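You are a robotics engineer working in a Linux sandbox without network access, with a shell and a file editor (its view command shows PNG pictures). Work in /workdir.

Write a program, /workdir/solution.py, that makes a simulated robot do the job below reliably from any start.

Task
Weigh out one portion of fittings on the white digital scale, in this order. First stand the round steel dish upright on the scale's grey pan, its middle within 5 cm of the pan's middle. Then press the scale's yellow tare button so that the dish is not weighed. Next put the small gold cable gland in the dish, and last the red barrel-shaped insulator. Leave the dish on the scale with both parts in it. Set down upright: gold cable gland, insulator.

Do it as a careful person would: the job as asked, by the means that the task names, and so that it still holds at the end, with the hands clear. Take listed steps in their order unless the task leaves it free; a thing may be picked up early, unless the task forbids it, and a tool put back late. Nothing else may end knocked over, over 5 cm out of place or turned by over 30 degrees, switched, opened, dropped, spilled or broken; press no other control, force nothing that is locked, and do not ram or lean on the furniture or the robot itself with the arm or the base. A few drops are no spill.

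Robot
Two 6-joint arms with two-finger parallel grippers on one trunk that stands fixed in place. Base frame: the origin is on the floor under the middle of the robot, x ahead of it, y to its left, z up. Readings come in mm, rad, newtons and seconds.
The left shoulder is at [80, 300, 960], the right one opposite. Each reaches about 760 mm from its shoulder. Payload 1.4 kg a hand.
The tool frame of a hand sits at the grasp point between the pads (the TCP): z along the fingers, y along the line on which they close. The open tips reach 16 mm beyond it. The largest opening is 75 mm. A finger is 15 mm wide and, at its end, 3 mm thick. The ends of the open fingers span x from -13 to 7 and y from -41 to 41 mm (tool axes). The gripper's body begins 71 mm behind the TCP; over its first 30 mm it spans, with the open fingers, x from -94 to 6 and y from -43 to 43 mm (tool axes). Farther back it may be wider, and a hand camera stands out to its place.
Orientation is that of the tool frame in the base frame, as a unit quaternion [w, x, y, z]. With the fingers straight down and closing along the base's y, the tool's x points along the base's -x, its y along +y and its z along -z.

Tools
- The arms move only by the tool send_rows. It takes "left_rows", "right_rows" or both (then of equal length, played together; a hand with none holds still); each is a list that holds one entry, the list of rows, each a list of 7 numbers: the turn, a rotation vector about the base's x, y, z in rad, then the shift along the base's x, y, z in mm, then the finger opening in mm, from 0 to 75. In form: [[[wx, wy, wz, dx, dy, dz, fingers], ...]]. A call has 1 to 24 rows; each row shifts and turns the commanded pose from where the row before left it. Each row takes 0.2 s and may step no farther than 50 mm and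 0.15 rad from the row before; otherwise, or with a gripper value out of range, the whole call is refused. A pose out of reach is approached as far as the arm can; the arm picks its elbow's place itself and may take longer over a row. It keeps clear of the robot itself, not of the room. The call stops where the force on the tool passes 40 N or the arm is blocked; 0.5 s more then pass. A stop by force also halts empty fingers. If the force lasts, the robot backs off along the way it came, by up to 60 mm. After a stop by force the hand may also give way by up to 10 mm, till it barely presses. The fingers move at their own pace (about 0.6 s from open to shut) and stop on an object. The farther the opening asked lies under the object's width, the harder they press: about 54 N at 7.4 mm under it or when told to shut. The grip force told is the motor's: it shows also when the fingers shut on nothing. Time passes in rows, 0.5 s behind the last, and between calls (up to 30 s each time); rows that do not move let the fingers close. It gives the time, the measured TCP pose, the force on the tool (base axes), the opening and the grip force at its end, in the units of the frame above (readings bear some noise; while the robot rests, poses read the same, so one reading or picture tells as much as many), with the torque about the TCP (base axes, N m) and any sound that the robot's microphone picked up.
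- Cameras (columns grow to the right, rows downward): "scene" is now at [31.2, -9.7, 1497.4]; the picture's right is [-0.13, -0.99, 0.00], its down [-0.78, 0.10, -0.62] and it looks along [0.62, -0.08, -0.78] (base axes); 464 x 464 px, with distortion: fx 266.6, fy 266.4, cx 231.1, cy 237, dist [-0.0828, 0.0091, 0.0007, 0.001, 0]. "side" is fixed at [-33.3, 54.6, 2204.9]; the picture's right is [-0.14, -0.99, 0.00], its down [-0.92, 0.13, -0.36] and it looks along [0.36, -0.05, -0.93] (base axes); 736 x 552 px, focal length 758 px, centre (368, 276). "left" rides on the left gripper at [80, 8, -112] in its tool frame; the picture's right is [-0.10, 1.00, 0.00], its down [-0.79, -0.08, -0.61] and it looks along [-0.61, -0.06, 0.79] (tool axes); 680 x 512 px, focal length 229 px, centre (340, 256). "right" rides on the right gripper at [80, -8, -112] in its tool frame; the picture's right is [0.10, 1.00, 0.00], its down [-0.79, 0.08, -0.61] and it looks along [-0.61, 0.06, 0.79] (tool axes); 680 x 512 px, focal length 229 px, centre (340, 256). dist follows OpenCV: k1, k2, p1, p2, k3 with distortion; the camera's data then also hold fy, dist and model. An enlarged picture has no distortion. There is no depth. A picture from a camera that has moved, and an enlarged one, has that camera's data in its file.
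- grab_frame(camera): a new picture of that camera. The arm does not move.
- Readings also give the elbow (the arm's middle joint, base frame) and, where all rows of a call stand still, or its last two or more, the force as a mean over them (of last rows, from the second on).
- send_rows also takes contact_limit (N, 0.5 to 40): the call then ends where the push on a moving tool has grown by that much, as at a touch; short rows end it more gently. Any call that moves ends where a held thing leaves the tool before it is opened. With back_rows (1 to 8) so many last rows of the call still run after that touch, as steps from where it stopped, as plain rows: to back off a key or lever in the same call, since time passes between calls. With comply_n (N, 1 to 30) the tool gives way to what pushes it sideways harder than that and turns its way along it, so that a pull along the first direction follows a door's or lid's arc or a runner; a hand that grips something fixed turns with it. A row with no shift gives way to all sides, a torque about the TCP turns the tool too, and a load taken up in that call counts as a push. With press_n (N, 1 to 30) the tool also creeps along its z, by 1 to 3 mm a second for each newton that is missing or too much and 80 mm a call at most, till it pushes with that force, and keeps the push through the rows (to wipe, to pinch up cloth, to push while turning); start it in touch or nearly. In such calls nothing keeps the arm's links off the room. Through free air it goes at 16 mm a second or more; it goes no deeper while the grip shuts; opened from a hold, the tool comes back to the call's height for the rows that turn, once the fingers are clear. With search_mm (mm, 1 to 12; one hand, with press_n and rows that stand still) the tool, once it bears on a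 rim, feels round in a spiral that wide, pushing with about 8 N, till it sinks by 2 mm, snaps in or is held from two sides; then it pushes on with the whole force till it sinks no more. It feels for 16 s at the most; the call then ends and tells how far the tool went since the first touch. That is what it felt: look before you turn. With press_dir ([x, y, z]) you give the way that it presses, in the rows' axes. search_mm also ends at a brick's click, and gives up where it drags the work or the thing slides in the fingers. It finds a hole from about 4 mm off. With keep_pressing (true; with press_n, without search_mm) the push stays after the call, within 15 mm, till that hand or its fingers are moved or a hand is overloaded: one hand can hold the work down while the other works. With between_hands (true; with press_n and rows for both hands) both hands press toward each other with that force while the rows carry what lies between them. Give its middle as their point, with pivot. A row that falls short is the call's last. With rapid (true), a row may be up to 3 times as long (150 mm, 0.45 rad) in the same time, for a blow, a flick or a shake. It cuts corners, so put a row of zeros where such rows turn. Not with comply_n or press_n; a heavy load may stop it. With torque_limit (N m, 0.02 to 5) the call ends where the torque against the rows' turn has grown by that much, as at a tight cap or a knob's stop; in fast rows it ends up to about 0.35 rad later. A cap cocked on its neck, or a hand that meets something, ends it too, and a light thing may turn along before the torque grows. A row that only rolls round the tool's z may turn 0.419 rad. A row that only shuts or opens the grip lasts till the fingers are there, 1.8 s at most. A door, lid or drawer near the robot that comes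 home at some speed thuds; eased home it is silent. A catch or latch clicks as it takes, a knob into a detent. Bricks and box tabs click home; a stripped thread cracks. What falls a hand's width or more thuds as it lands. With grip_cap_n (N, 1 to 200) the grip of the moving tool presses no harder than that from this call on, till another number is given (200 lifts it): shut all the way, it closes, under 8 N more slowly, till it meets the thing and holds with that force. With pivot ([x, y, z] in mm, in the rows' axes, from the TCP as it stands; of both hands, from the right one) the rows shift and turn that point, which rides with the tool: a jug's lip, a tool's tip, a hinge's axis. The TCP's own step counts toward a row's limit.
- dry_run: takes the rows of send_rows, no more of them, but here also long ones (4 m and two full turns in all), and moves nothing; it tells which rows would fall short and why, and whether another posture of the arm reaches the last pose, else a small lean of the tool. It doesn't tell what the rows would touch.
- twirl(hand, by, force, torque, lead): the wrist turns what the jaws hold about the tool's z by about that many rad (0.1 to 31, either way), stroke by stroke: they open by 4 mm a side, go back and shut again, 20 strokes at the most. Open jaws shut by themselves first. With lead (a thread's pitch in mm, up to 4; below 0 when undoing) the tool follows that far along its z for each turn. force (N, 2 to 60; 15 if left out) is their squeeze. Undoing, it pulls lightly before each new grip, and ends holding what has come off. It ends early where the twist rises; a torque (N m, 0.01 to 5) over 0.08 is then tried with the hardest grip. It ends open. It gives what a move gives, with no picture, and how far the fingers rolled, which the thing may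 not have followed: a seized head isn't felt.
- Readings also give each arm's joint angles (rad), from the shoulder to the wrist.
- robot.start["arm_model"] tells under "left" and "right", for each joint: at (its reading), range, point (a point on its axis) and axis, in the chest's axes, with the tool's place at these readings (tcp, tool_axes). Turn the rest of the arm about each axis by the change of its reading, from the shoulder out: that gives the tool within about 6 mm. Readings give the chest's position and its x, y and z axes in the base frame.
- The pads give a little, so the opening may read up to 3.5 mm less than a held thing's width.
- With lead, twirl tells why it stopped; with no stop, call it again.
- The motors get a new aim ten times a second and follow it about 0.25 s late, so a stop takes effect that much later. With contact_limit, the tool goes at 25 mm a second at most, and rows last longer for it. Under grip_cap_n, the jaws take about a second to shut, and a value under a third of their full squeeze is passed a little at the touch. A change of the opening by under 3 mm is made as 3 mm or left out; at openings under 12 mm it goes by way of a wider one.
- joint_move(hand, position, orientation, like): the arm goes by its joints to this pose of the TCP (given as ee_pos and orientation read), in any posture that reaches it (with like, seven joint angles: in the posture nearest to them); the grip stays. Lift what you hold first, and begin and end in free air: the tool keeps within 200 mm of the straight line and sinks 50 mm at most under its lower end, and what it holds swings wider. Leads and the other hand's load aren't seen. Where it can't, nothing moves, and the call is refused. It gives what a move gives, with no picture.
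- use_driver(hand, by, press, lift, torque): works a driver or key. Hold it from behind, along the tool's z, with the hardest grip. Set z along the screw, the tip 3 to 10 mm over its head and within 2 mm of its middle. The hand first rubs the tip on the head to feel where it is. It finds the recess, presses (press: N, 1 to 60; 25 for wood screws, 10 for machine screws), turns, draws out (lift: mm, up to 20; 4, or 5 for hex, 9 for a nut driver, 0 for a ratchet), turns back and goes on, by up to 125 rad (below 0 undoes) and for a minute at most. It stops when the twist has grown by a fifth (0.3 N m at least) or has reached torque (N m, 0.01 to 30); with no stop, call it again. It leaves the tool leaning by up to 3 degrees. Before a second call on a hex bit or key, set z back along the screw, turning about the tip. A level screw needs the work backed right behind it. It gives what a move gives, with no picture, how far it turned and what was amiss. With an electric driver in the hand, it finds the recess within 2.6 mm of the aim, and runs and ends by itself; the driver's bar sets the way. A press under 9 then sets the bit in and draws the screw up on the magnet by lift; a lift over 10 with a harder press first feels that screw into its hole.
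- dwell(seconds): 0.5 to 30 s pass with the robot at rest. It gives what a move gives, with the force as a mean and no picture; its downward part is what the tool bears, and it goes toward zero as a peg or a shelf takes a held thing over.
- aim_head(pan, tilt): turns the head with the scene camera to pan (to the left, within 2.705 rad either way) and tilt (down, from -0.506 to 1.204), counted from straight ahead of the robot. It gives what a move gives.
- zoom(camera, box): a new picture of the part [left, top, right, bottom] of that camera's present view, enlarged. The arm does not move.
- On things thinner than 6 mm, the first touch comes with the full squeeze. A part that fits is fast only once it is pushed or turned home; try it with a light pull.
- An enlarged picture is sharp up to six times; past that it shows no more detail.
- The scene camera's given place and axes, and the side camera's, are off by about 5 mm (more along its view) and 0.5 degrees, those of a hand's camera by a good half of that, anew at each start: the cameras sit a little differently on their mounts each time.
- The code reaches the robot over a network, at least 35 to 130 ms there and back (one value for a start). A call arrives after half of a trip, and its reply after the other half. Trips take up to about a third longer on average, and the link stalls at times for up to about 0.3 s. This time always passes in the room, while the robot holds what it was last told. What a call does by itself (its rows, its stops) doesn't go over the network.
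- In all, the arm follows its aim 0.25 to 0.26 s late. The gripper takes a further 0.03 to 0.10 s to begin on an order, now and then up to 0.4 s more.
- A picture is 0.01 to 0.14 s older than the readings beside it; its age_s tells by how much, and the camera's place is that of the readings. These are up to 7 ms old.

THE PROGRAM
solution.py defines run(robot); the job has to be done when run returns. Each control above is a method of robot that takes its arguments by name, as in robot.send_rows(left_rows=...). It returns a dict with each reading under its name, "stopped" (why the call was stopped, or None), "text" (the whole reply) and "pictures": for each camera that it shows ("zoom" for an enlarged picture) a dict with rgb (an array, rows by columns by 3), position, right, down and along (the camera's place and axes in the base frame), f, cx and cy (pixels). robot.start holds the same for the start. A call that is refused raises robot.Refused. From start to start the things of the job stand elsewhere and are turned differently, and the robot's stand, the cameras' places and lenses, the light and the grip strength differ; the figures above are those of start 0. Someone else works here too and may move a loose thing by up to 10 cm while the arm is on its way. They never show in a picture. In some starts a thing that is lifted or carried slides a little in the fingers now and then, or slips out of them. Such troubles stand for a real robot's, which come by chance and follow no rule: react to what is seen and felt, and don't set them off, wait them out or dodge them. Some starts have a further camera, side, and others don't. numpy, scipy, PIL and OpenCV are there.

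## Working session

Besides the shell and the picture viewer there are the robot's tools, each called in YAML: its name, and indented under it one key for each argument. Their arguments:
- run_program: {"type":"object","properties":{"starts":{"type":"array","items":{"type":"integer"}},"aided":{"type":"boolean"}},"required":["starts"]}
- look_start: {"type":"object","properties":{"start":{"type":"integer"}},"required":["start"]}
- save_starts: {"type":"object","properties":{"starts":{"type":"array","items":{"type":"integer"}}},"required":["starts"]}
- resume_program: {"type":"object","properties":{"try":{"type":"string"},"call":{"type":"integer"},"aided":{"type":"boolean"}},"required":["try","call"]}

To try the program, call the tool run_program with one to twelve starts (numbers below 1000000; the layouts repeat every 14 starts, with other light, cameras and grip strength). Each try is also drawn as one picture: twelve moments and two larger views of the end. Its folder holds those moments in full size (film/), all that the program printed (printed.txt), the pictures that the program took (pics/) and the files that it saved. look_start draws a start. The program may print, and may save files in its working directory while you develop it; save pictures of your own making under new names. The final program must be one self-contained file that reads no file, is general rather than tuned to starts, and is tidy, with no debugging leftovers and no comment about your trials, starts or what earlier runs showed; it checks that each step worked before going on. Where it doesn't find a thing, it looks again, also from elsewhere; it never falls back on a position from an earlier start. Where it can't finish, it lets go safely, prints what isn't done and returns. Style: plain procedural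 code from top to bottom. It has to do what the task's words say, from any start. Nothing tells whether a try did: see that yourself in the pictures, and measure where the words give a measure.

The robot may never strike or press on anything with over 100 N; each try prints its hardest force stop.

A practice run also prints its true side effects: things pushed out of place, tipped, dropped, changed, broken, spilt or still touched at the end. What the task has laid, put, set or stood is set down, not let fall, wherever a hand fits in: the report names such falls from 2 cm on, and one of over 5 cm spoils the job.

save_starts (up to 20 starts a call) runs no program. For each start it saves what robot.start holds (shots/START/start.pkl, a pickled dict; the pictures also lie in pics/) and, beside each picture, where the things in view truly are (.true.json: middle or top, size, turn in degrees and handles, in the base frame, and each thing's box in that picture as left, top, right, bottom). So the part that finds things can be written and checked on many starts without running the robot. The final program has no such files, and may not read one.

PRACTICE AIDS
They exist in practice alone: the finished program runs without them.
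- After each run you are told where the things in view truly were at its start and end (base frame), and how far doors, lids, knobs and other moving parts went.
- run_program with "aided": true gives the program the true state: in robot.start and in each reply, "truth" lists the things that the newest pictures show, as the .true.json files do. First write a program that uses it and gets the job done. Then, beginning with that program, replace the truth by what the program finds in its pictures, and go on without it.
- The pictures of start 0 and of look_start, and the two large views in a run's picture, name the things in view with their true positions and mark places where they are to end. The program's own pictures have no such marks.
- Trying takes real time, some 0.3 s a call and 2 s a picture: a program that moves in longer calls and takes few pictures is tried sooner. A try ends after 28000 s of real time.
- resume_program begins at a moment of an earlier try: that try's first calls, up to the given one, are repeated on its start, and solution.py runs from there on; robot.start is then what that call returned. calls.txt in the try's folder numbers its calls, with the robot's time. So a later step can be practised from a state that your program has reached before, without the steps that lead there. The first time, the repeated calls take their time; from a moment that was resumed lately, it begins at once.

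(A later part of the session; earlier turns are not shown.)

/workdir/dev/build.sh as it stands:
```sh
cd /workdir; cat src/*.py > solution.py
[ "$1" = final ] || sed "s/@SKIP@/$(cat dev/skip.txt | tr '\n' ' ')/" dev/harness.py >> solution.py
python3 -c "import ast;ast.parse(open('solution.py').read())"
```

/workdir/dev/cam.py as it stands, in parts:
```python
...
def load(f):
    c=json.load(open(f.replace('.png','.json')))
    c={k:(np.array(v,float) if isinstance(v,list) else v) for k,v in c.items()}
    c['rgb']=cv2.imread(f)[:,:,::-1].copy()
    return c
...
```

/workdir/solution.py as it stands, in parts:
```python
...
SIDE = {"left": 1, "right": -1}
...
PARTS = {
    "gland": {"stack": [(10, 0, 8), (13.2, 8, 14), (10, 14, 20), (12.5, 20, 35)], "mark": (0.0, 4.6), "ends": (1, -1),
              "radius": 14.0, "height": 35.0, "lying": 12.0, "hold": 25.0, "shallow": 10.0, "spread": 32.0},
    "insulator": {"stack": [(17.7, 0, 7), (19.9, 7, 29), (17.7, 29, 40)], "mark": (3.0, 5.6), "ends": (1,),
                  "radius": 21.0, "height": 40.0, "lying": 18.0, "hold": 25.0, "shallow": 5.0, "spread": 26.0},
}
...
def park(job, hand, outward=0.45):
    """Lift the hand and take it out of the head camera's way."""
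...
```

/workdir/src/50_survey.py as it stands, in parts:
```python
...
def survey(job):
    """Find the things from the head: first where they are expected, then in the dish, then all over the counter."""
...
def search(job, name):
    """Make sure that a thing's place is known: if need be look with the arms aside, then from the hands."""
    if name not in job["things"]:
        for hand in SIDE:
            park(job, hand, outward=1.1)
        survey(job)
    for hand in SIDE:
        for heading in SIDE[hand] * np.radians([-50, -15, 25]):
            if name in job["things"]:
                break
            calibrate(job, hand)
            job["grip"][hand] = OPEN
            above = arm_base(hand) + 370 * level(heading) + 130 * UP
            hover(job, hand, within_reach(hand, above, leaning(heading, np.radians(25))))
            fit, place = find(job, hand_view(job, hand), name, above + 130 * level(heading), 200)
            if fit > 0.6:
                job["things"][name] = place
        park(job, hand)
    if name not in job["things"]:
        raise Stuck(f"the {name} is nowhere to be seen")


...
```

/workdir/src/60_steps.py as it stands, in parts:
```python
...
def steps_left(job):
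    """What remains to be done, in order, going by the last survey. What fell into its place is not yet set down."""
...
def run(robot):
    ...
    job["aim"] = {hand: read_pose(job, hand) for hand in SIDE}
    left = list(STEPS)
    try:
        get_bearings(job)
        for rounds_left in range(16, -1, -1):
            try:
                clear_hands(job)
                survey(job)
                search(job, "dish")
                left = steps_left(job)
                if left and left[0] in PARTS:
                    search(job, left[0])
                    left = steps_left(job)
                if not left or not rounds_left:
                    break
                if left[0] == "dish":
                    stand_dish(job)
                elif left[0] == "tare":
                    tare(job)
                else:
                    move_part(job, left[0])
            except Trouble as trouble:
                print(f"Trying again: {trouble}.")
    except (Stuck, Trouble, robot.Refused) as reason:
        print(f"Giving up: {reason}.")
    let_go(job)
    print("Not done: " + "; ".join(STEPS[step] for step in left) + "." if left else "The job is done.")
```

run_program:
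  starts: [28,29,30,31,32,33,34]

```text
start 28: the program ran to its end; ended at 204 s after 138 calls; force stops 0; side effects: none; picture: runs/013_start28/film.png
truly, at the start (base frame, mm): steel parts dish middle [499.0, 116.0, 881.0], turned 106.0 degrees; counting scale pan top [599.0, -150.0, 957.0], turned -90.0 degrees; counting scale tare button middle [433.0, -175.0, 914.0], slid to -0.0 (shut 0.0, open 4.0); gold cable gland middle [347.0, -229.0, 877.0], turned -179.0 degrees; parts dish top [499.0, 116.0, 874.0], turned 106.0 degrees; busbar insulator middle [367.0, 83.0, 880.0], turned 150.0 degrees; terminal block middle [415.0, -370.0, 885.0], turned -90.0 degrees; article dial middle [429.0, -245.0, 892.0], turned to 0.0 degrees (shut 0.0, open 120.0); terminal block middle [415.0, -420.0, 885.0], turned -90.0 degrees; terminal block middle [415.0, -470.0, 885.0], turned -90.0 degrees; terminal block middle [415.0, -520.0, 885.0], turned -90.0 degrees; store counter second drawer middle [538.0, -375.0, 735.0], slid to 0.0 (shut 0.0, open 360.0); counting scale middle [589.0, -150.0, 908.0], turned -90.0 degrees; white-tab relay middle [379.0, -630.0, 888.0], turned -90.0 degrees; store counter first drawer middle [538.0, 575.0, 735.0], slid to 0.0 (shut 0.0, open 360.0); booking dial middle [735.0, 380.0, 898.0], turned to 0.0 degrees (shut 0.0, open 120.0)
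truly, at the end (base frame, mm): steel parts dish middle [599.0, -146.0, 978.0], turned 90.0 degrees; counting scale pan top [599.0, -150.0, 957.0], turned -90.0 degrees; counting scale tare button middle [433.0, -175.0, 914.0], slid to -0.0 (shut 0.0, open 4.0); gold cable gland middle [634.0, -155.0, 988.0], turned 130.0 degrees; parts dish top [599.0, -146.0, 971.0], turned 90.0 degrees; busbar insulator middle [581.0, -143.0, 991.0], turned 115.0 degrees; terminal block middle [415.0, -420.0, 885.0], turned -90.0 degrees; terminal block middle [415.0, -370.0, 885.0], turned -90.0 degrees; terminal block middle [415.0, -470.0, 885.0], turned -90.0 degrees; terminal block middle [415.0, -520.0, 885.0], turned -90.0 degrees; article dial middle [429.0, -245.0, 892.0], turned to 0.0 degrees (shut 0.0, open 120.0); white-tab relay middle [379.0, -630.0, 888.0], turned -90.0 degrees; white-tab relay middle [379.0, -685.0, 888.0], turned -90.0 degrees; ticket printer print button middle [625.0, -550.0, 966.0], slid to -0.0 (shut 0.0, open 4.0); white-tab relay middle [379.0, -740.0, 888.0], turned -90.0 degrees; ticket printer middle [665.0, -550.0, 910.0], turned -90.0 degrees
truly, parts that move: counting scale tare button slides from 0 (shut) to 4 (open) mm: -0 at the start, -0 to 4 on the way, -0 at the end; article dial turns from 0 (shut) to 120 (open) degrees: 0 at the start, 0 to 0 on the way, 0 at the end; store counter second drawer slides from 0 (shut) to 360 (open) mm: 0 at the start, 0 to 0 on the way, 0 at the end; store counter first drawer slides from 0 (shut) to 360 (open) mm: 0 at the start, 0 to 0 on the way, 0 at the end; booking dial turns from 0 (shut) to 120 (open) degrees: 0 at the start, 0 to 0 on the way, 0 at the end; ticket printer print button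 slides from 0 (shut) to 4 (open) mm: -0 at the start, -0 to -0 on the way, -0 at the end
The job is done.

start 29: the program ran to its end; ended at 222 s after 149 calls; force stops 0; side effects: none; picture: runs/013_start29/film.png
truly, at the start (base frame, mm): steel parts dish middle [507.0, 110.0, 881.0], turned -62.0 degrees; counting scale pan top [685.0, -157.0, 957.0], turned -90.0 degrees; counting scale tare button middle [519.0, -182.0, 914.0], slid to -0.0 (shut 0.0, open 4.0); gold cable gland middle [474.0, -177.0, 877.0], turned -157.0 degrees; parts dish top [507.0, 110.0, 874.0], turned -62.0 degrees; busbar insulator middle [440.0, -107.0, 880.0], turned -157.0 degrees; article dial middle [515.0, -252.0, 892.0], turned to 0.0 degrees (shut 0.0, open 120.0); terminal block middle [465.0, -420.0, 885.0], turned -90.0 degrees; terminal block middle [465.0, -470.0, 885.0], turned -90.0 degrees; terminal block middle [465.0, -520.0, 885.0], turned -90.0 degrees; store counter second drawer middle [588.0, -425.0, 735.0], slid to 0.0 (shut 0.0, open 360.0); terminal block middle [465.0, -570.0, 885.0], turned -90.0 degrees; counting scale middle [675.0, -157.0, 908.0], turned -90.0 degrees; store counter first drawer middle [588.0, 525.0, 735.0], slid to 0.0 (shut 0.0, open 360.0); booking dial middle [785.0, 330.0, 898.0], turned to 0.0 degrees (shut 0.0, open 120.0); ticket printer print button middle [675.0, -600.0, 966.0], slid to -0.0 (shut 0.0, open 4.0)
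truly, at the end (base frame, mm): steel parts dish middle [655.0, -165.0, 978.0], turned -81.0 degrees; counting scale pan top [685.0, -157.0, 957.0], turned -90.0 degrees; counting scale tare button middle [519.0, -182.0, 914.0], slid to -0.0 (shut 0.0, open 4.0); gold cable gland middle [668.0, -129.0, 988.0], turned -167.0 degrees; parts dish top [655.0, -165.0, 971.0], turned -81.0 degrees; busbar insulator middle [641.0, -169.0, 991.0], turned -169.0 degrees; terminal block middle [465.0, -420.0, 885.0], turned -90.0 degrees; terminal block middle [465.0, -470.0, 885.0], turned -90.0 degrees; terminal block middle [465.0, -520.0, 885.0], turned -90.0 degrees; terminal block middle [465.0, -570.0, 885.0], turned -90.0 degrees; article dial middle [515.0, -252.0, 892.0], turned to 0.0 degrees (shut 0.0, open 120.0); white-tab relay middle [465.0, -637.0, 888.0], turned -90.0 degrees; white-tab relay middle [465.0, -692.0, 888.0], turned -90.0 degrees; white-tab relay middle [465.0, -747.0, 888.0], turned -90.0 degrees; ticket printer print button middle [675.0, -600.0, 966.0], slid to -0.0 (shut 0.0, open 4.0)
truly, parts that move: counting scale tare button slides from 0 (shut) to 4 (open) mm: -0 at the start, -0 to 3.8 on the way, -0 at the end; article dial turns from 0 (shut) to 120 (open) degrees: 0 at the start, 0 to 0 on the way, 0 at the end; store counter second drawer slides from 0 (shut) to 360 (open) mm: 0 at the start, 0 to 0 on the way, 0 at the end; store counter first drawer slides from 0 (shut) to 360 (open) mm: 0 at the start, 0 to 0 on the way, 0 at the end; booking dial turns from 0 (shut) to 120 (open) degrees: 0 at the start, 0 to 0 on the way, 0 at the end; ticket printer print button slides from 0 (shut) to 4 (open) mm: -0 at the start, -0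 to -0 on the way, -0 at the end
Trying again: the right hand was stopped: stopped in row 7 (right hand): the held thing left the tool; the commanded pose is now the measured one.
The job is done.

start 30: the program ran to its end; ended at 209 s after 141 calls; force stops 0; side effects: none; picture: runs/013_start30/film.png
truly, at the start (base frame, mm): steel parts dish middle [510.0, 449.0, 881.0], turned -37.0 degrees; counting scale pan top [683.0, 150.0, 957.0], turned -90.0 degrees; counting scale tare button middle [517.0, 125.0, 914.0], slid to -0.0 (shut 0.0, open 4.0); gold cable gland middle [397.0, 73.0, 877.0], turned -155.0 degrees; parts dish top [510.0, 449.0, 874.0], turned -37.0 degrees; busbar insulator middle [464.0, 224.0, 880.0], turned 146.0 degrees; terminal block middle [415.0, -220.0, 885.0], turned -90.0 degrees; white-tab relay middle [463.0, -330.0, 888.0], turned -90.0 degrees; terminal block middle [415.0, -170.0, 885.0], turned -90.0 degrees; white-tab relay middle [463.0, -385.0, 888.0], turned -90.0 degrees; terminal block middle [415.0, -120.0, 885.0], turned -90.0 degrees; white-tab relay middle [463.0, -440.0, 888.0], turned -90.0 degrees; terminal block middle [415.0, -70.0, 885.0], turned -90.0 degrees; ticket printer print button middle [625.0, -250.0, 966.0], slid to -0.0 (shut 0.0, open 4.0); ticket printer middle [665.0, -250.0, 910.0], turned -90.0 degrees; store counter second drawer middle [538.0, -75.0, 735.0], slid to 0.0 (shut 0.0, open 360.0)
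truly, at the end (base frame, mm): steel parts dish middle [659.0, 157.0, 978.0], turned -86.0 degrees; counting scale pan top [683.0, 150.0, 957.0], turned -90.0 degrees; counting scale tare button middle [517.0, 125.0, 914.0], slid to -0.0 (shut 0.0, open 4.0); gold cable gland middle [676.0, 184.0, 988.0], turned -132.0 degrees; parts dish top [659.0, 157.0, 971.0], turned -86.0 degrees; busbar insulator middle [639.0, 146.0, 991.0], turned 153.0 degrees; white-tab relay middle [463.0, -385.0, 888.0], turned -90.0 degrees; white-tab relay middle [463.0, -440.0, 888.0], turned -90.0 degrees; white-tab relay middle [463.0, -330.0, 888.0], turned -90.0 degrees; terminal block middle [415.0, -220.0, 885.0], turned -90.0 degrees; terminal block middle [415.0, -170.0, 885.0], turned -90.0 degrees; terminal block middle [415.0, -120.0, 885.0], turned -90.0 degrees; terminal drawer middle [-23.0, -583.0, 1034.0], slid to 0.0 (shut 0.0, open 208.0); ticket printer print button middle [625.0, -250.0, 966.0], slid to -0.0 (shut 0.0, open 4.0); terminal block middle [415.0, -70.0, 885.0], turned -90.0 degrees; lug drawer middle [-23.0, -583.0, 864.0], slid to 0.0 (shut 0.0, open 208.0)
truly, parts that move: counting scale tare button slides from 0 (shut) to 4 (open) mm: -0 at the start, -0 to 4 on the way, -0 at the end; ticket printer print button slides from 0 (shut) to 4 (open) mm: -0 at the start, -0 to -0 on the way, -0 at the end; store counter second drawer slides from 0 (shut) to 360 (open) mm: 0 at the start, 0 to 0 on the way, 0 at the end; terminal drawer slides from 0 (shut) to 208 (open) mm: 0 at the start, 0 to 0 on the way, 0 at the end; lug drawer slides from 0 (shut) to 208 (open) mm: 0 at the start, 0 to 0 on the way, 0 at the end; article dial turns from 0 (shut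) to 120 (open) degrees: 0 at the start, 0 to 0 on the way, 0 at the end; booking dial turns from 0 (shut) to 120 (open) degrees: 0 at the start, 0 to 0 on the way, 0 at the end
The job is done.

start 31: the program ran to its end; ended at 254 s after 165 calls; force stops 0; side effects: none; picture: runs/013_start31/film.png
truly, at the start (base frame, mm): steel parts dish middle [585.0, 225.0, 881.0], turned -132.0 degrees; counting scale pan top [685.0, -49.0, 957.0], turned -90.0 degrees; counting scale tare button middle [519.0, -74.0, 914.0], slid to -0.0 (shut 0.0, open 4.0); gold cable gland middle [451.0, -95.0, 877.0], turned -132.0 degrees; parts dish top [585.0, 225.0, 874.0], turned -132.0 degrees; busbar insulator middle [448.0, 12.0, 880.0], turned 149.0 degrees; terminal block middle [465.0, -320.0, 885.0], turned -90.0 degrees; terminal block middle [465.0, -420.0, 885.0], turned -90.0 degrees; terminal block middle [465.0, -470.0, 885.0], turned -90.0 degrees; article dial middle [515.0, -144.0, 892.0], turned to 0.0 degrees (shut 0.0, open 120.0); white-tab relay middle [465.0, -529.0, 888.0], turned -90.0 degrees; store counter second drawer middle [588.0, -325.0, 735.0], slid to 0.0 (shut 0.0, open 360.0); white-tab relay middle [465.0, -584.0, 888.0], turned -90.0 degrees; ticket printer print button middle [675.0, -500.0, 966.0], slid to -0.0 (shut 0.0, open 4.0); ticket printer middle [715.0, -500.0, 910.0], turned -90.0 degrees; counting scale middle [675.0, -49.0, 908.0], turned -90.0 degrees
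truly, at the end (base frame, mm): steel parts dish middle [656.0, -53.0, 978.0], turned -156.0 degrees; counting scale pan top [685.0, -49.0, 957.0], turned -90.0 degrees; counting scale tare button middle [519.0, -74.0, 914.0], slid to -0.0 (shut 0.0, open 4.0); gold cable gland middle [652.0, -18.0, 988.0], turned -161.0 degrees; parts dish top [656.0, -53.0, 971.0], turned -156.0 degrees; busbar insulator middle [640.0, -66.0, 991.0], turned 142.0 degrees; terminal block middle [465.0, -420.0, 885.0], turned -90.0 degrees; terminal block middle [465.0, -370.0, 885.0], turned -90.0 degrees; terminal block middle [465.0, -470.0, 885.0], turned -90.0 degrees; terminal block middle [465.0, -320.0, 885.0], turned -90.0 degrees; white-tab relay middle [465.0, -529.0, 888.0], turned -90.0 degrees; white-tab relay middle [465.0, -584.0, 888.0], turned -90.0 degrees; white-tab relay middle [465.0, -639.0, 888.0], turned -90.0 degrees; article dial middle [515.0, -144.0, 892.0], turned to 0.0 degrees (shut 0.0, open 120.0); ticket printer print button middle [675.0, -500.0, 966.0], slid to -0.0 (shut 0.0, open 4.0); ticket printer middle [715.0, -500.0, 910.0], turned -90.0 degrees
truly, parts that move: counting scale tare button slides from 0 (shut) to 4 (open) mm: -0 at the start, -0 to 3.9 on the way, -0 at the end; article dial turns from 0 (shut) to 120 (open) degrees: 0 at the start, 0 to 0 on the way, 0 at the end; store counter second drawer slides from 0 (shut) to 360 (open) mm: 0 at the start, 0 to 0 on the way, 0 at the end; ticket printer print button slides from 0 (shut) to 4 (open) mm: -0 at the start, -0 to -0 on the way, -0 at the end; booking dial turns from 0 (shut) to 120 (open) degrees: 0 at the start, 0 to 0 on the way, 0 at the end
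Trying again: the left hand was stopped: stopped in row 6 (left hand): the held thing left the tool; the commanded pose is now the measured one.
The job is done.

start 32: the program ran to its end; ended at 204 s after 142 calls; force stops 0; side effects: none; picture: runs/013_start32/film.png
truly, at the start (base frame, mm): steel parts dish middle [572.0, 157.0, 881.0], turned 157.0 degrees; counting scale pan top [635.0, -192.0, 957.0], turned -90.0 degrees; counting scale tare button middle [469.0, -217.0, 914.0], slid to -0.0 (shut 0.0, open 4.0); gold cable gland middle [347.0, -192.0, 877.0], turned -178.0 degrees; parts dish top [572.0, 157.0, 874.0], turned 157.0 degrees; busbar insulator middle [434.0, -161.0, 880.0], turned 105.0 degrees; terminal block middle [415.0, -370.0, 885.0], turned -90.0 degrees; article dial middle [465.0, -287.0, 892.0], turned to 0.0 degrees (shut 0.0, open 120.0); terminal block middle [415.0, -420.0, 885.0], turned -90.0 degrees; terminal block middle [415.0, -470.0, 885.0], turned -90.0 degrees; terminal block middle [415.0, -520.0, 885.0], turned -90.0 degrees; store counter second drawer middle [538.0, -375.0, 735.0], slid to 0.0 (shut 0.0, open 360.0); counting scale middle [625.0, -192.0, 908.0], turned -90.0 degrees; store counter first drawer middle [538.0, 575.0, 735.0], slid to 0.0 (shut 0.0, open 360.0); booking dial middle [735.0, 380.0, 898.0], turned to 0.0 degrees (shut 0.0, open 120.0); white-tab relay middle [415.0, -672.0, 888.0], turned -90.0 degrees
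truly, at the end (base frame, mm): steel parts dish middle [637.0, -187.0, 978.0], turned 115.0 degrees; counting scale pan top [635.0, -192.0, 957.0], turned -90.0 degrees; counting scale tare button middle [469.0, -217.0, 914.0], slid to -0.0 (shut 0.0, open 4.0); gold cable gland middle [666.0, -207.0, 988.0], turned -143.0 degrees; parts dish top [637.0, -187.0, 971.0], turned 115.0 degrees; busbar insulator middle [619.0, -177.0, 991.0], turned 93.0 degrees; terminal block middle [415.0, -420.0, 885.0], turned -90.0 degrees; terminal block middle [415.0, -370.0, 885.0], turned -90.0 degrees; terminal block middle [415.0, -470.0, 885.0], turned -90.0 degrees; terminal block middle [415.0, -520.0, 885.0], turned -90.0 degrees; article dial middle [465.0, -287.0, 892.0], turned to 0.0 degrees (shut 0.0, open 120.0); white-tab relay middle [415.0, -672.0, 888.0], turned -90.0 degrees; ticket printer print button middle [625.0, -550.0, 966.0], slid to -0.0 (shut 0.0, open 4.0); white-tab relay middle [415.0, -727.0, 888.0], turned -90.0 degrees; store counter second drawer middle [538.0, -375.0, 735.0], slid to 0.0 (shut 0.0, open 360.0); ticket printer middle [665.0, -550.0, 910.0], turned -90.0 degrees
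truly, parts that move: counting scale tare button slides from 0 (shut) to 4 (open) mm: -0 at the start, -0 to 3.4 on the way, -0 at the end; article dial turns from 0 (shut) to 120 (open) degrees: 0 at the start, 0 to 0 on the way, 0 at the end; store counter second drawer slides from 0 (shut) to 360 (open) mm: 0 at the start, 0 to 0 on the way, 0 at the end; store counter first drawer slides from 0 (shut) to 360 (open) mm: 0 at the start, 0 to 0 on the way, 0 at the end; booking dial turns from 0 (shut) to 120 (open) degrees: 0 at the start, 0 to 0 on the way, 0 at the end; ticket printer print button slides from 0 (shut) to 4 (open) mm: -0 at the start, -0 to -0 on the way, -0 at the end; ticket roll cover turns from 0 (shut) to 95 (open) degrees: -0 at the start, -0 to -0 on the way, -0 at the end
The job is done.

start 33: the program ran to its end; ended at 197 s after 130 calls; force stops 0; side effects: none; picture: runs/013_start33/film.png
truly, at the start (base frame, mm): steel parts dish middle [550.0, 22.0, 881.0], turned -171.0 degrees; counting scale pan top [666.0, -250.0, 957.0], turned -90.0 degrees; gold cable gland middle [441.0, -373.0, 877.0], turned 131.0 degrees; parts dish top [550.0, 22.0, 874.0], turned -171.0 degrees; busbar insulator middle [434.0, -189.0, 880.0], turned 99.0 degrees; article dial middle [496.0, -345.0, 892.0], turned to 0.0 degrees (shut 0.0, open 120.0); terminal block middle [415.0, -470.0, 885.0], turned -90.0 degrees; terminal block middle [415.0, -520.0, 885.0], turned -90.0 degrees; counting scale middle [656.0, -250.0, 908.0], turned -90.0 degrees; terminal block middle [415.0, -570.0, 885.0], turned -90.0 degrees; store counter second drawer middle [538.0, -475.0, 735.0], slid to 0.0 (shut 0.0, open 360.0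); store counter first drawer middle [538.0, 475.0, 735.0], slid to 0.0 (shut 0.0, open 360.0); terminal block middle [415.0, -620.0, 885.0], turned -90.0 degrees; booking dial middle [735.0, 280.0, 898.0], turned to 0.0 degrees (shut 0.0, open 120.0); job tray middle [535.0, 650.0, 890.0], turned -90.0 degrees; ticket printer print button middle [625.0, -650.0, 966.0], slid to -0.0 (shut 0.0, open 4.0)
truly, at the end (base frame, mm): steel parts dish middle [655.0, -246.0, 978.0], turned 172.0 degrees; counting scale pan top [666.0, -250.0, 957.0], turned -90.0 degrees; counting scale tare button middle [500.0, -275.0, 914.0], slid to -0.0 (shut 0.0, open 4.0); gold cable gland middle [680.0, -271.0, 988.0], turned 146.0 degrees; parts dish top [655.0, -246.0, 971.0], turned 172.0 degrees; busbar insulator middle [641.0, -236.0, 991.0], turned 80.0 degrees; terminal block middle [415.0, -470.0, 885.0], turned -90.0 degrees; terminal block middle [415.0, -520.0, 885.0], turned -90.0 degrees; terminal block middle [415.0, -570.0, 885.0], turned -90.0 degrees; article dial middle [496.0, -345.0, 892.0], turned to 0.0 degrees (shut 0.0, open 120.0); terminal block middle [415.0, -620.0, 885.0], turned -90.0 degrees; job tray middle [535.0, 650.0, 890.0], turned -90.0 degrees; white-tab relay middle [446.0, -730.0, 888.0], turned -90.0 degrees; store counter first drawer middle [538.0, 475.0, 735.0], slid to 0.0 (shut 0.0, open 360.0); ticket printer print button middle [625.0, -650.0, 966.0], slid to -0.0 (shut 0.0, open 4.0); store counter second drawer middle [538.0, -475.0, 735.0], slid to 0.0 (shut 0.0, open 360.0)
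truly, parts that move: article dial turns from 0 (shut) to 120 (open) degrees: 0 at the start, 0 to 0 on the way, 0 at the end; store counter second drawer slides from 0 (shut) to 360 (open) mm: 0 at the start, 0 to 0 on the way, 0 at the end; store counter first drawer slides from 0 (shut) to 360 (open) mm: 0 at the start, 0 to 0 on the way, 0 at the end; booking dial turns from 0 (shut) to 120 (open) degrees: 0 at the start, 0 to 0 on the way, 0 at the end; ticket printer print button slides from 0 (shut) to 4 (open) mm: -0 at the start, -0 to -0 on the way, -0 at the end; counting scale tare button slides from 0 (shut) to 4 (open) mm: -0 at the start, -0 to 2.5 on the way, -0 at the end
The job is done.

start 34: the program ran to its end; ended at 209 s after 140 calls; force stops 0; side effects: none; picture: runs/013_start34/film.png
truly, at the start (base frame, mm): steel parts dish middle [637.0, 77.0, 881.0], turned 179.0 degrees; counting scale pan top [622.0, -200.0, 957.0], turned -90.0 degrees; counting scale tare button middle [456.0, -225.0, 914.0], slid to -0.0 (shut 0.0, open 4.0); gold cable gland middle [350.0, -119.0, 877.0], turned -33.0 degrees; parts dish top [637.0, 77.0, 874.0], turned 179.0 degrees; busbar insulator middle [368.0, -37.0, 880.0], turned 98.0 degrees; terminal block middle [365.0, -420.0, 885.0], turned -90.0 degrees; article dial middle [452.0, -295.0, 892.0], turned to 0.0 degrees (shut 0.0, open 120.0); terminal block middle [365.0, -470.0, 885.0], turned -90.0 degrees; terminal block middle [365.0, -520.0, 885.0], turned -90.0 degrees; store counter second drawer middle [488.0, -425.0, 735.0], slid to 0.0 (shut 0.0, open 360.0); terminal block middle [365.0, -570.0, 885.0], turned -90.0 degrees; store counter first drawer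 middle [488.0, 525.0, 735.0], slid to 0.0 (shut 0.0, open 360.0); booking dial middle [685.0, 330.0, 898.0], turned to -0.0 degrees (shut 0.0, open 120.0); counting scale middle [612.0, -200.0, 908.0], turned -90.0 degrees; white-tab relay middle [402.0, -680.0, 888.0], turned -90.0 degrees
truly, at the end (base frame, mm): steel parts dish middle [624.0, -198.0, 978.0], turned 155.0 degrees; counting scale pan top [622.0, -200.0, 957.0], turned -90.0 degrees; counting scale tare button middle [456.0, -225.0, 914.0], slid to -0.0 (shut 0.0, open 4.0); gold cable gland middle [653.0, -210.0, 988.0], turned -116.0 degrees; parts dish top [624.0, -198.0, 971.0], turned 155.0 degrees; busbar insulator middle [611.0, -189.0, 991.0], turned 70.0 degrees; terminal block middle [365.0, -420.0, 885.0], turned -90.0 degrees; terminal block middle [365.0, -470.0, 885.0], turned -90.0 degrees; terminal block middle [365.0, -520.0, 885.0], turned -90.0 degrees; terminal block middle [365.0, -570.0, 885.0], turned -90.0 degrees; article dial middle [452.0, -295.0, 892.0], turned to 0.0 degrees (shut 0.0, open 120.0); white-tab relay middle [402.0, -680.0, 888.0], turned -90.0 degrees; ticket printer print button middle [575.0, -600.0, 966.0], slid to -0.0 (shut 0.0, open 4.0); white-tab relay middle [402.0, -735.0, 888.0], turned -90.0 degrees; store counter second drawer middle [488.0, -425.0, 735.0], slid to 0.0 (shut 0.0, open 360.0); ticket printer middle [615.0, -600.0, 910.0], turned -90.0 degrees
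truly, parts that move: counting scale tare button slides from 0 (shut) to 4 (open) mm: -0 at the start, -0 to 3.9 on the way, -0 at the end; article dial turns from 0 (shut) to 120 (open) degrees: 0 at the start, 0 to 0 on the way, 0 at the end; store counter second drawer slides from 0 (shut) to 360 (open) mm: 0 at the start, 0 to 0 on the way, 0 at the end; store counter first drawer slides from 0 (shut) to 360 (open) mm: 0 at the start, 0 to 0 on the way, 0 at the end; booking dial turns from 0 (shut) to 120 (open) degrees: -0 at the start, -0 to -0 on the way, -0 at the end; ticket printer print button slides from 0 (shut) to 4 (open) mm: -0 at the start, -0 to -0 on the way, -0 at the end; ticket roll cover turns from 0 (shut) to 95 (open) degrees: -0 at the start, -0 to -0 on the way, -0 at the end
The job is done.
```

```bash
cd /workdir && for r in 013_start29 013_start31; do echo "=== $r"; grep -B7 -A14 "#.*left the tool" runs/$r/log.txt | cut -c1-190; done; echo; awk '/> tare/{on=1} on{print} /< shows_zero/{exit}' runs/013_start33/log.txt | cut -c1-200 | tail -22
```

```text
=== 013_start29
      > learn_from_panel right
      < views 7 model [ 3.4  3.  -4. ] [11.2 -5.4 -7.2] last [ 3.4  3.  -4.2] [11.5 -6.3 -7.6]
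      > follow_part gland
      < follow_part (0.87, [ 487.  -179.2  858.9])
    < sighted [ 487.  -179.2  858.9]
    #89 t120.9 r 3 true [ 487.3 -178.1  884.3] lag [ 0.6 -0.9  5.4] [ 0.2 -0.6  0. ] F [0.5, -0.2, 2.5] gap 52.6 0.1   
    #90 t122.5 r 4 true [ 487.4 -177.8  883.9] lag [ 0.7 -0.6  5.1] [ 0.  -0.6  0.1] F [-0.8, -1.3, 2.1] gap 23.8 51.6   
    #91 t124.9 r 8 true [ 488.4 -178.4  923.9] lag [ -2.2  -0.3 -10.7] [-0.4  0.9 -0.1] F [0.2, 0.0, 0.4] gap 0.0 40.4 stopped in row 7 (right hand): the held thing left the tool; the comman
  !  take Trouble('the right hand was stopped: stopped in row 7 (right hand): the held thing left the tool; the commanded pose is now the measured one')
!  move_part Trouble('the right hand was stopped: stopped in row 7 (right hand): the held thing left the tool; the commanded pose is now the measured one')
> park left
> park right
  #92 t130.3 r 24 true [ 327.5 -401.8 1068.7] lag [33.4 12.1 -1. ] [-0.6 -1.8  5.6] F [1.8, -0.4, 2.8] gap 0.0 40.3   
  #93 t131.8 r 5 true [ 297.2 -413.6 1070.4] lag [ 3.1 -0.4  0.4] [-0.1 -0.3  0.5] F [1.6, -1.0, 0.0] gap 0.0 40.4   
> survey
  #94 pic {'camera': 'scene', 'box': [248, 142, 326, 219]}
  > find dish
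  < find (0.65, ([ 671.2 -168.2  957. ], [0. 0. 1.]))
  #95 pic {'camera': 'scene', 'box': [255, 211, 332, 288]}
  > find gland
  < find (0.92, ([ 486.  -178.3  860. ], [0. 0. 1.]))
  #96 pic {'camera': 'scene', 'box': [231, 219, 310, 298]}
=== 013_start31
    < sighted [589.8 229.2 859.8]
    #40 t47.9 l 3 true [555.1 168.3 898.3] lag [ 0.5 -0.3  6.3] [-0.3 -0.5  0.2] F [1.1, -0.6, 2.0] gap 29.7 0.1   
    #41 t48.7 l 1 true [555.3 168.3 896.9] lag [ 0.6 -1.2  6.1] [-0.3 -0.3  0.2] F [0.6, -0.3, 2.3] gap 29.7 0.0   
    #42 t50.2 l 4 true [554.4 168.4 895.8] lag [-0.3 -1.1  5. ] [-0.4 -0.5  0.2] F [-1.0, 0.0, 2.7] gap 3.2 58.8   
    #43 t53.0 l 11 true [554.5 169.  933.7] lag [-14.3   0.7 -39.5] [ 0.7  6.5 -0.1] F [-0.1, 0.9, -5.5] gap 3.2 59.3   
  > set_down
    > carry
      #44 t55.2 l 24 true [ 576.   141.4 1001.5] lag [ -5.1 211.  -76.8] [-1.3  2.6 33.3] F [0.3, -0.4, 0.8] gap 0.0 44.7 stopped in row 6 (left hand): the held thing left the tool; the comm
    !  carry Trouble('the left hand was stopped: stopped in row 6 (left hand): the held thing left the tool; the commanded pose is now the measured one')
  !  set_down Trouble('the left hand was stopped: stopped in row 6 (left hand): the held thing left the tool; the commanded pose is now the measured one')
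!  stand_dish Trouble('the left hand was stopped: stopped in row 6 (left hand): the held thing left the tool; the commanded pose is now the measured one')
> park left
  #45 t60.6 l 24 true [ 369.2  391.4 1069.4] lag [ 75.8 -22.8   0.4] [  5.6  -2.8 -14.2] F [0.7, -0.7, 0.5] gap 0.0 45.5   
  #46 t62.9 l 9 true [ 296.2  413.1 1072. ] lag [ 2.1 -0.1  2.1] [ 0.6 -0.2 -0.4] F [1.1, -0.2, 0.2] gap 0.0 45.2   
> park right
> survey
  #47 pic {'camera': 'scene', 'box': [129, 184, 206, 261]}
  > find dish
  < find (0.73, ([587.4 194.6 860. ], [0. 0. 1.]))
  #48 pic {'camera': 'scene', 'box': [137, 185, 214, 262]}
  > find dish
  < find (0.74, ([587.4 194.6 860. ], [0. 0. 1.]))

> tare
  > plan_press
  < plan_press {cost: 0.96, hand: right, rotation: R(hd -0 tilt 58), position: [ 485.5 -276.7  919.1]}
  > calibrate right
  #60 t89.2 r 21 true [ 468.4 -275.2  969.5] lag [0.9 1.4 5.4] [ 0.1 -0.6  0. ] F [-1.7, -0.6, 0.9] gap 0.0 37.0   
  #62 pic {'camera': 'right'}
  > learn_from_panel right
  < views 4 model [ 2.2 -0.9 -1.9] [ 0.9 -2.4  3.9] last [ 2.2 -0.9 -1.9] [ 0.9 -2.7  3.3]
  #63 t92.4 r 6 true [ 467.  -275.8  919.1] lag [0.3 2.2 5.4] [ 0.1 -0.6 -0. ] F [-1.7, 0.2, 3.1] gap 0.0 37.2   
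  #65 pic {'camera': 'right'}
  > learn_from_panel right
  < views 5 model [ 2.2 -1.  -1.9] [ 0.9 -2.2  3.6] last [ 2.2 -1.2 -1.8] [ 0.7 -1.7  3.1]
  #66 t94.8 r 2 true [ 473.9 -276.4  912.9] lag [-4.4  2.  -0.8] [ 0.2  0.4 -0. ] F [-3.9, 0.2, -0.1] gap 0.0 36.9   
  #67 t95.7 r 1 true [ 479.4 -276.1  920.1] lag [-3.5  2.5  0.3] [ 0.3  0.2 -0.1] F [-4.2, -0.3, -1.7] gap 0.0 36.5   
  #68 t96.5 r 1 true [ 484.9 -274.8  920.8] lag [-14.5   1.6 -13.1] [-0.2  3.3  0.1] F [-10.6, -0.1, -1.9] gap 0.0 37.3   ['heard: click']
  #69 t98.0 r 4 true [ 481.9 -275.6  917.3] lag [-5.7  1.1 -1.8] [-0.   0.8 -0. ] F [-3.0, 0.2, 1.2] gap 0.0 36.9   
  #70 t99.0 r 2 true [ 466.8 -276.3  917.7] lag [-0.8  0.2 -1.4] [-0.1  0.6  0.1] F [3.2, 0.3, 0.1] gap 0.0 36.9   
  > park right
    #71 t104.0 r 22 true [ 294.3 -413.2 1069.5] lag [ 0.2 -0.1 -0.5] [ 0.2 -0.  -0.1] F [0.8, 1.8, -3.6] gap 0.0 36.6   
  > shows_zero
    #72 pic {'camera': 'scene', 'box': [255, 182, 368, 295]}
  < shows_zero True
```

View /workdir/runs/013_start33/film.png

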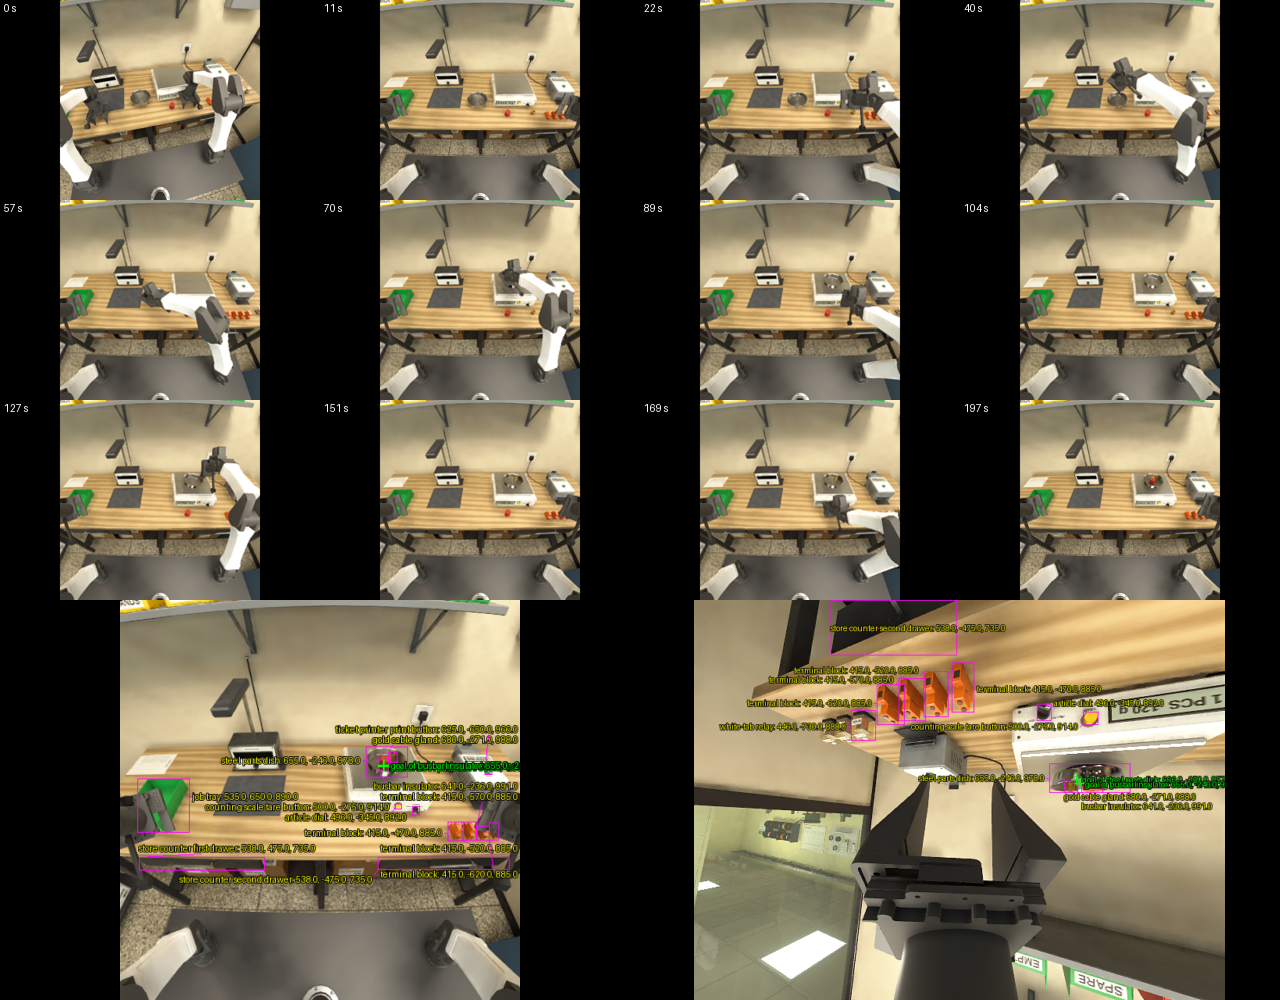

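```bash
cd /workdir && export OMP_NUM_THREADS=1 && cat > dev/gripstats.py <<'E'
import glob,pickle,re,numpy as np,sys
np.set_printoptions(precision=1,suppress=True,linewidth=200)
rows=[]
for f in sorted(glob.glob('runs/*/moves.pkl')):
    if f<'runs/007': continue
    try: M=pickle.load(open(f,'rb'))
    except Exception as e: print(f,e); continue
    i=0
    while i<len(M):
        m=M[i]; h=m['hand']; n=m['now']
        if any(s.startswith('take') for s in m['stack']) and n[h+'_gripper_force']>25 and n[h+'_finger_gap']>0.5 and M[i-1]['now'][h+'_gripper_force']<5:
            t0=n['time_s']; R=m['true'][1]; tilt=np.degrees(np.arccos(-R[2,2])); slip=None
            k=i+1
            while k<len(M) and M[k]['hand']==h:
                s=M[k]['now']['stopped']
                if s and 'left the tool' in s: slip=(round(M[k]['now']['time_s']-t0,1),k-i); break
                if M[k]['now'][h+'_gripper_force']<5: break
                k+=1
            rows.append((f.split('/')[1],h,round(n[h+'_finger_gap'],1),round(n[h+'_gripper_force']),round(tilt),round(m['true'][0][2]),slip)); i=k
        i+=1
print(len(rows))
for lo,hi in ((0,10),(10,31),(31,60)):
    r=[x for x in rows if lo<x[2]<=hi]; s=[x for x in r if x[-1]]
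    print('gap',lo,hi,'n',len(r),'slips',len(s))
    a=np.array([x[2:6] for x in r if not x[-1]]); print('  held: pct',np.percentile(a,[10,50,90],axis=0).T.tolist())
    for x in s: print('  ',x)
E
python3 dev/gripstats.py
```

```text
155
gap 0 10 n 53 slips 4
  held: pct [[2.88, 4.0, 5.2], [50.0, 54.0, 59.2], [48.0, 54.0, 59.0], [895.0, 898.0, 902.2]]
   ('009_start25', 'right', 5.3, 51, 54, 902, (7.8, 2))
   ('012_start2', 'left', 5.0, 60, 51, 895, (5.1, 2))
   ('012_start9', 'right', 2.9, 50, 51, 898, (5.8, 2))
   ('013_start31', 'left', 3.2, 59, 59, 896, (5.0, 2))
gap 10 31 n 54 slips 3
  held: pct [[23.2, 23.7, 26.6], [50.0, 54.0, 60.0], [48.0, 51.0, 54.0], [882.0, 884.0, 885.0]]
   ('012_start9', 'right', 23.3, 50, 51, 882, (2.1, 1))
   ('012_start9', 'right', 26.4, 50, 51, 882, (2.3, 1))
   ('013_start29', 'right', 23.8, 52, 54, 884, (2.4, 1))
gap 31 60 n 48 slips 4
  held: pct [[35.6, 39.8, 40.9], [50.0, 56.0, 59.0], [45.0, 48.0, 51.0], [883.0, 884.0, 885.7]]
   ('007_start7', 'right', 35.9, 50, 52, 884, (5.1, 2))
   ('009_start12', 'right', 38.0, 55, 51, 883, (2.7, 1))
   ('011_start3', 'right', 40.0, 59, 57, 999, (2.3, 1))
   ('012_start3', 'right', 38.9, 59, 51, 884, (2.5, 1))
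```

```bash
cd /workdir && cp -r src dev/src_v3 && python3 - <<'E'
def sub(f,a,b):
    s=open(f).read(); assert s.count(a)==1,(f,a,s.count(a)); open(f,'w').write(s.replace(a,b))
sub('src/50_survey.py','''    """Make sure that a thing's place is known: if need be look with the arms aside, then from the hands."""
    if name not in job["things"]:
        for hand in SIDE:
            park(job, hand, outward=1.1)
        survey(job)
    for hand in SIDE:
''','''    """Look for a thing that the survey missed: from the head with the arms aside, then from the hands."""
    known = job["things"]
    for hand in SIDE:
        park(job, hand, outward=1.1)
    survey(job)
    job["things"] = {**known, **job["things"]}
    for hand in SIDE:
''')
sub('src/60_steps.py','''                search(job, "dish")
                left = steps_left(job)
                if left and left[0] in PARTS:
                    search(job, left[0])
''','''                left = steps_left(job)
                while left and left[0] not in ("tare", *job["things"]):
                    search(job, left[0])
''')
sub('src/60_steps.py','''    except (Stuck, Trouble, robot.Refused) as reason:
''','''    except Exception as reason:
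''')
E
bash dev/build.sh; tail -32 src/60_steps.py
# dev check of the search path: blind the head for the dish and the gland until the hands have found them
cat > dev/hook_blind.py <<'E'

_look = look_for
def look_for(job, name, near):
    if name == BLIND.get('name') and name not in job['lifted'] and not BLIND.get('off'): return None
    return _look(job, name, near)
_take = take
def take(job, plan):
    if plan['name'] == BLIND.get('name'): BLIND['off'] = True
    return _take(job, plan)
BLIND = {}
_run2 = run
def run(robot):
    p = [t for t in robot.start['truth'] if t['name'] == 'steel parts dish'][0]['centre']
    BLIND['name'] = ['dish', 'gland', 'insulator'][int(round(p[0])) % 3]
    print('blind for', BLIND['name'])
    _run2(robot)
E
cat dev/hook_blind.py >> solution.py
```

```text
def run(robot):
    job = {"robot": robot, "now": robot.start, "views": {hand: [] for hand in SIDE}, "mount": {},
           "grip": {hand: OPEN for hand in SIDE}, "load": {hand: NO_LOAD for hand in SIDE},
           "things": {}, "laid": {}, "doubted": [], "held": None, "lifted": set(), "tared": False}
    job["aim"] = {hand: read_pose(job, hand) for hand in SIDE}
    left = list(STEPS)
    try:
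        get_bearings(job)
        for rounds_left in range(16, -1, -1):
            try:
                clear_hands(job)
                survey(job)
                left = steps_left(job)
                while left and left[0] not in ("tare", *job["things"]):
                    search(job, left[0])
                    left = steps_left(job)
                if not left or not rounds_left:
                    break
                if left[0] == "dish":
                    stand_dish(job)
                elif left[0] == "tare":
                    tare(job)
                else:
                    move_part(job, left[0])
            except Trouble as trouble:
                print(f"Trying again: {trouble}.")
    except Exception as reason:
        print(f"Giving up: {reason}.")
    let_go(job)
    print("Not done: " + "; ".join(STEPS[step] for step in left) + "." if left else "The job is done.")
```

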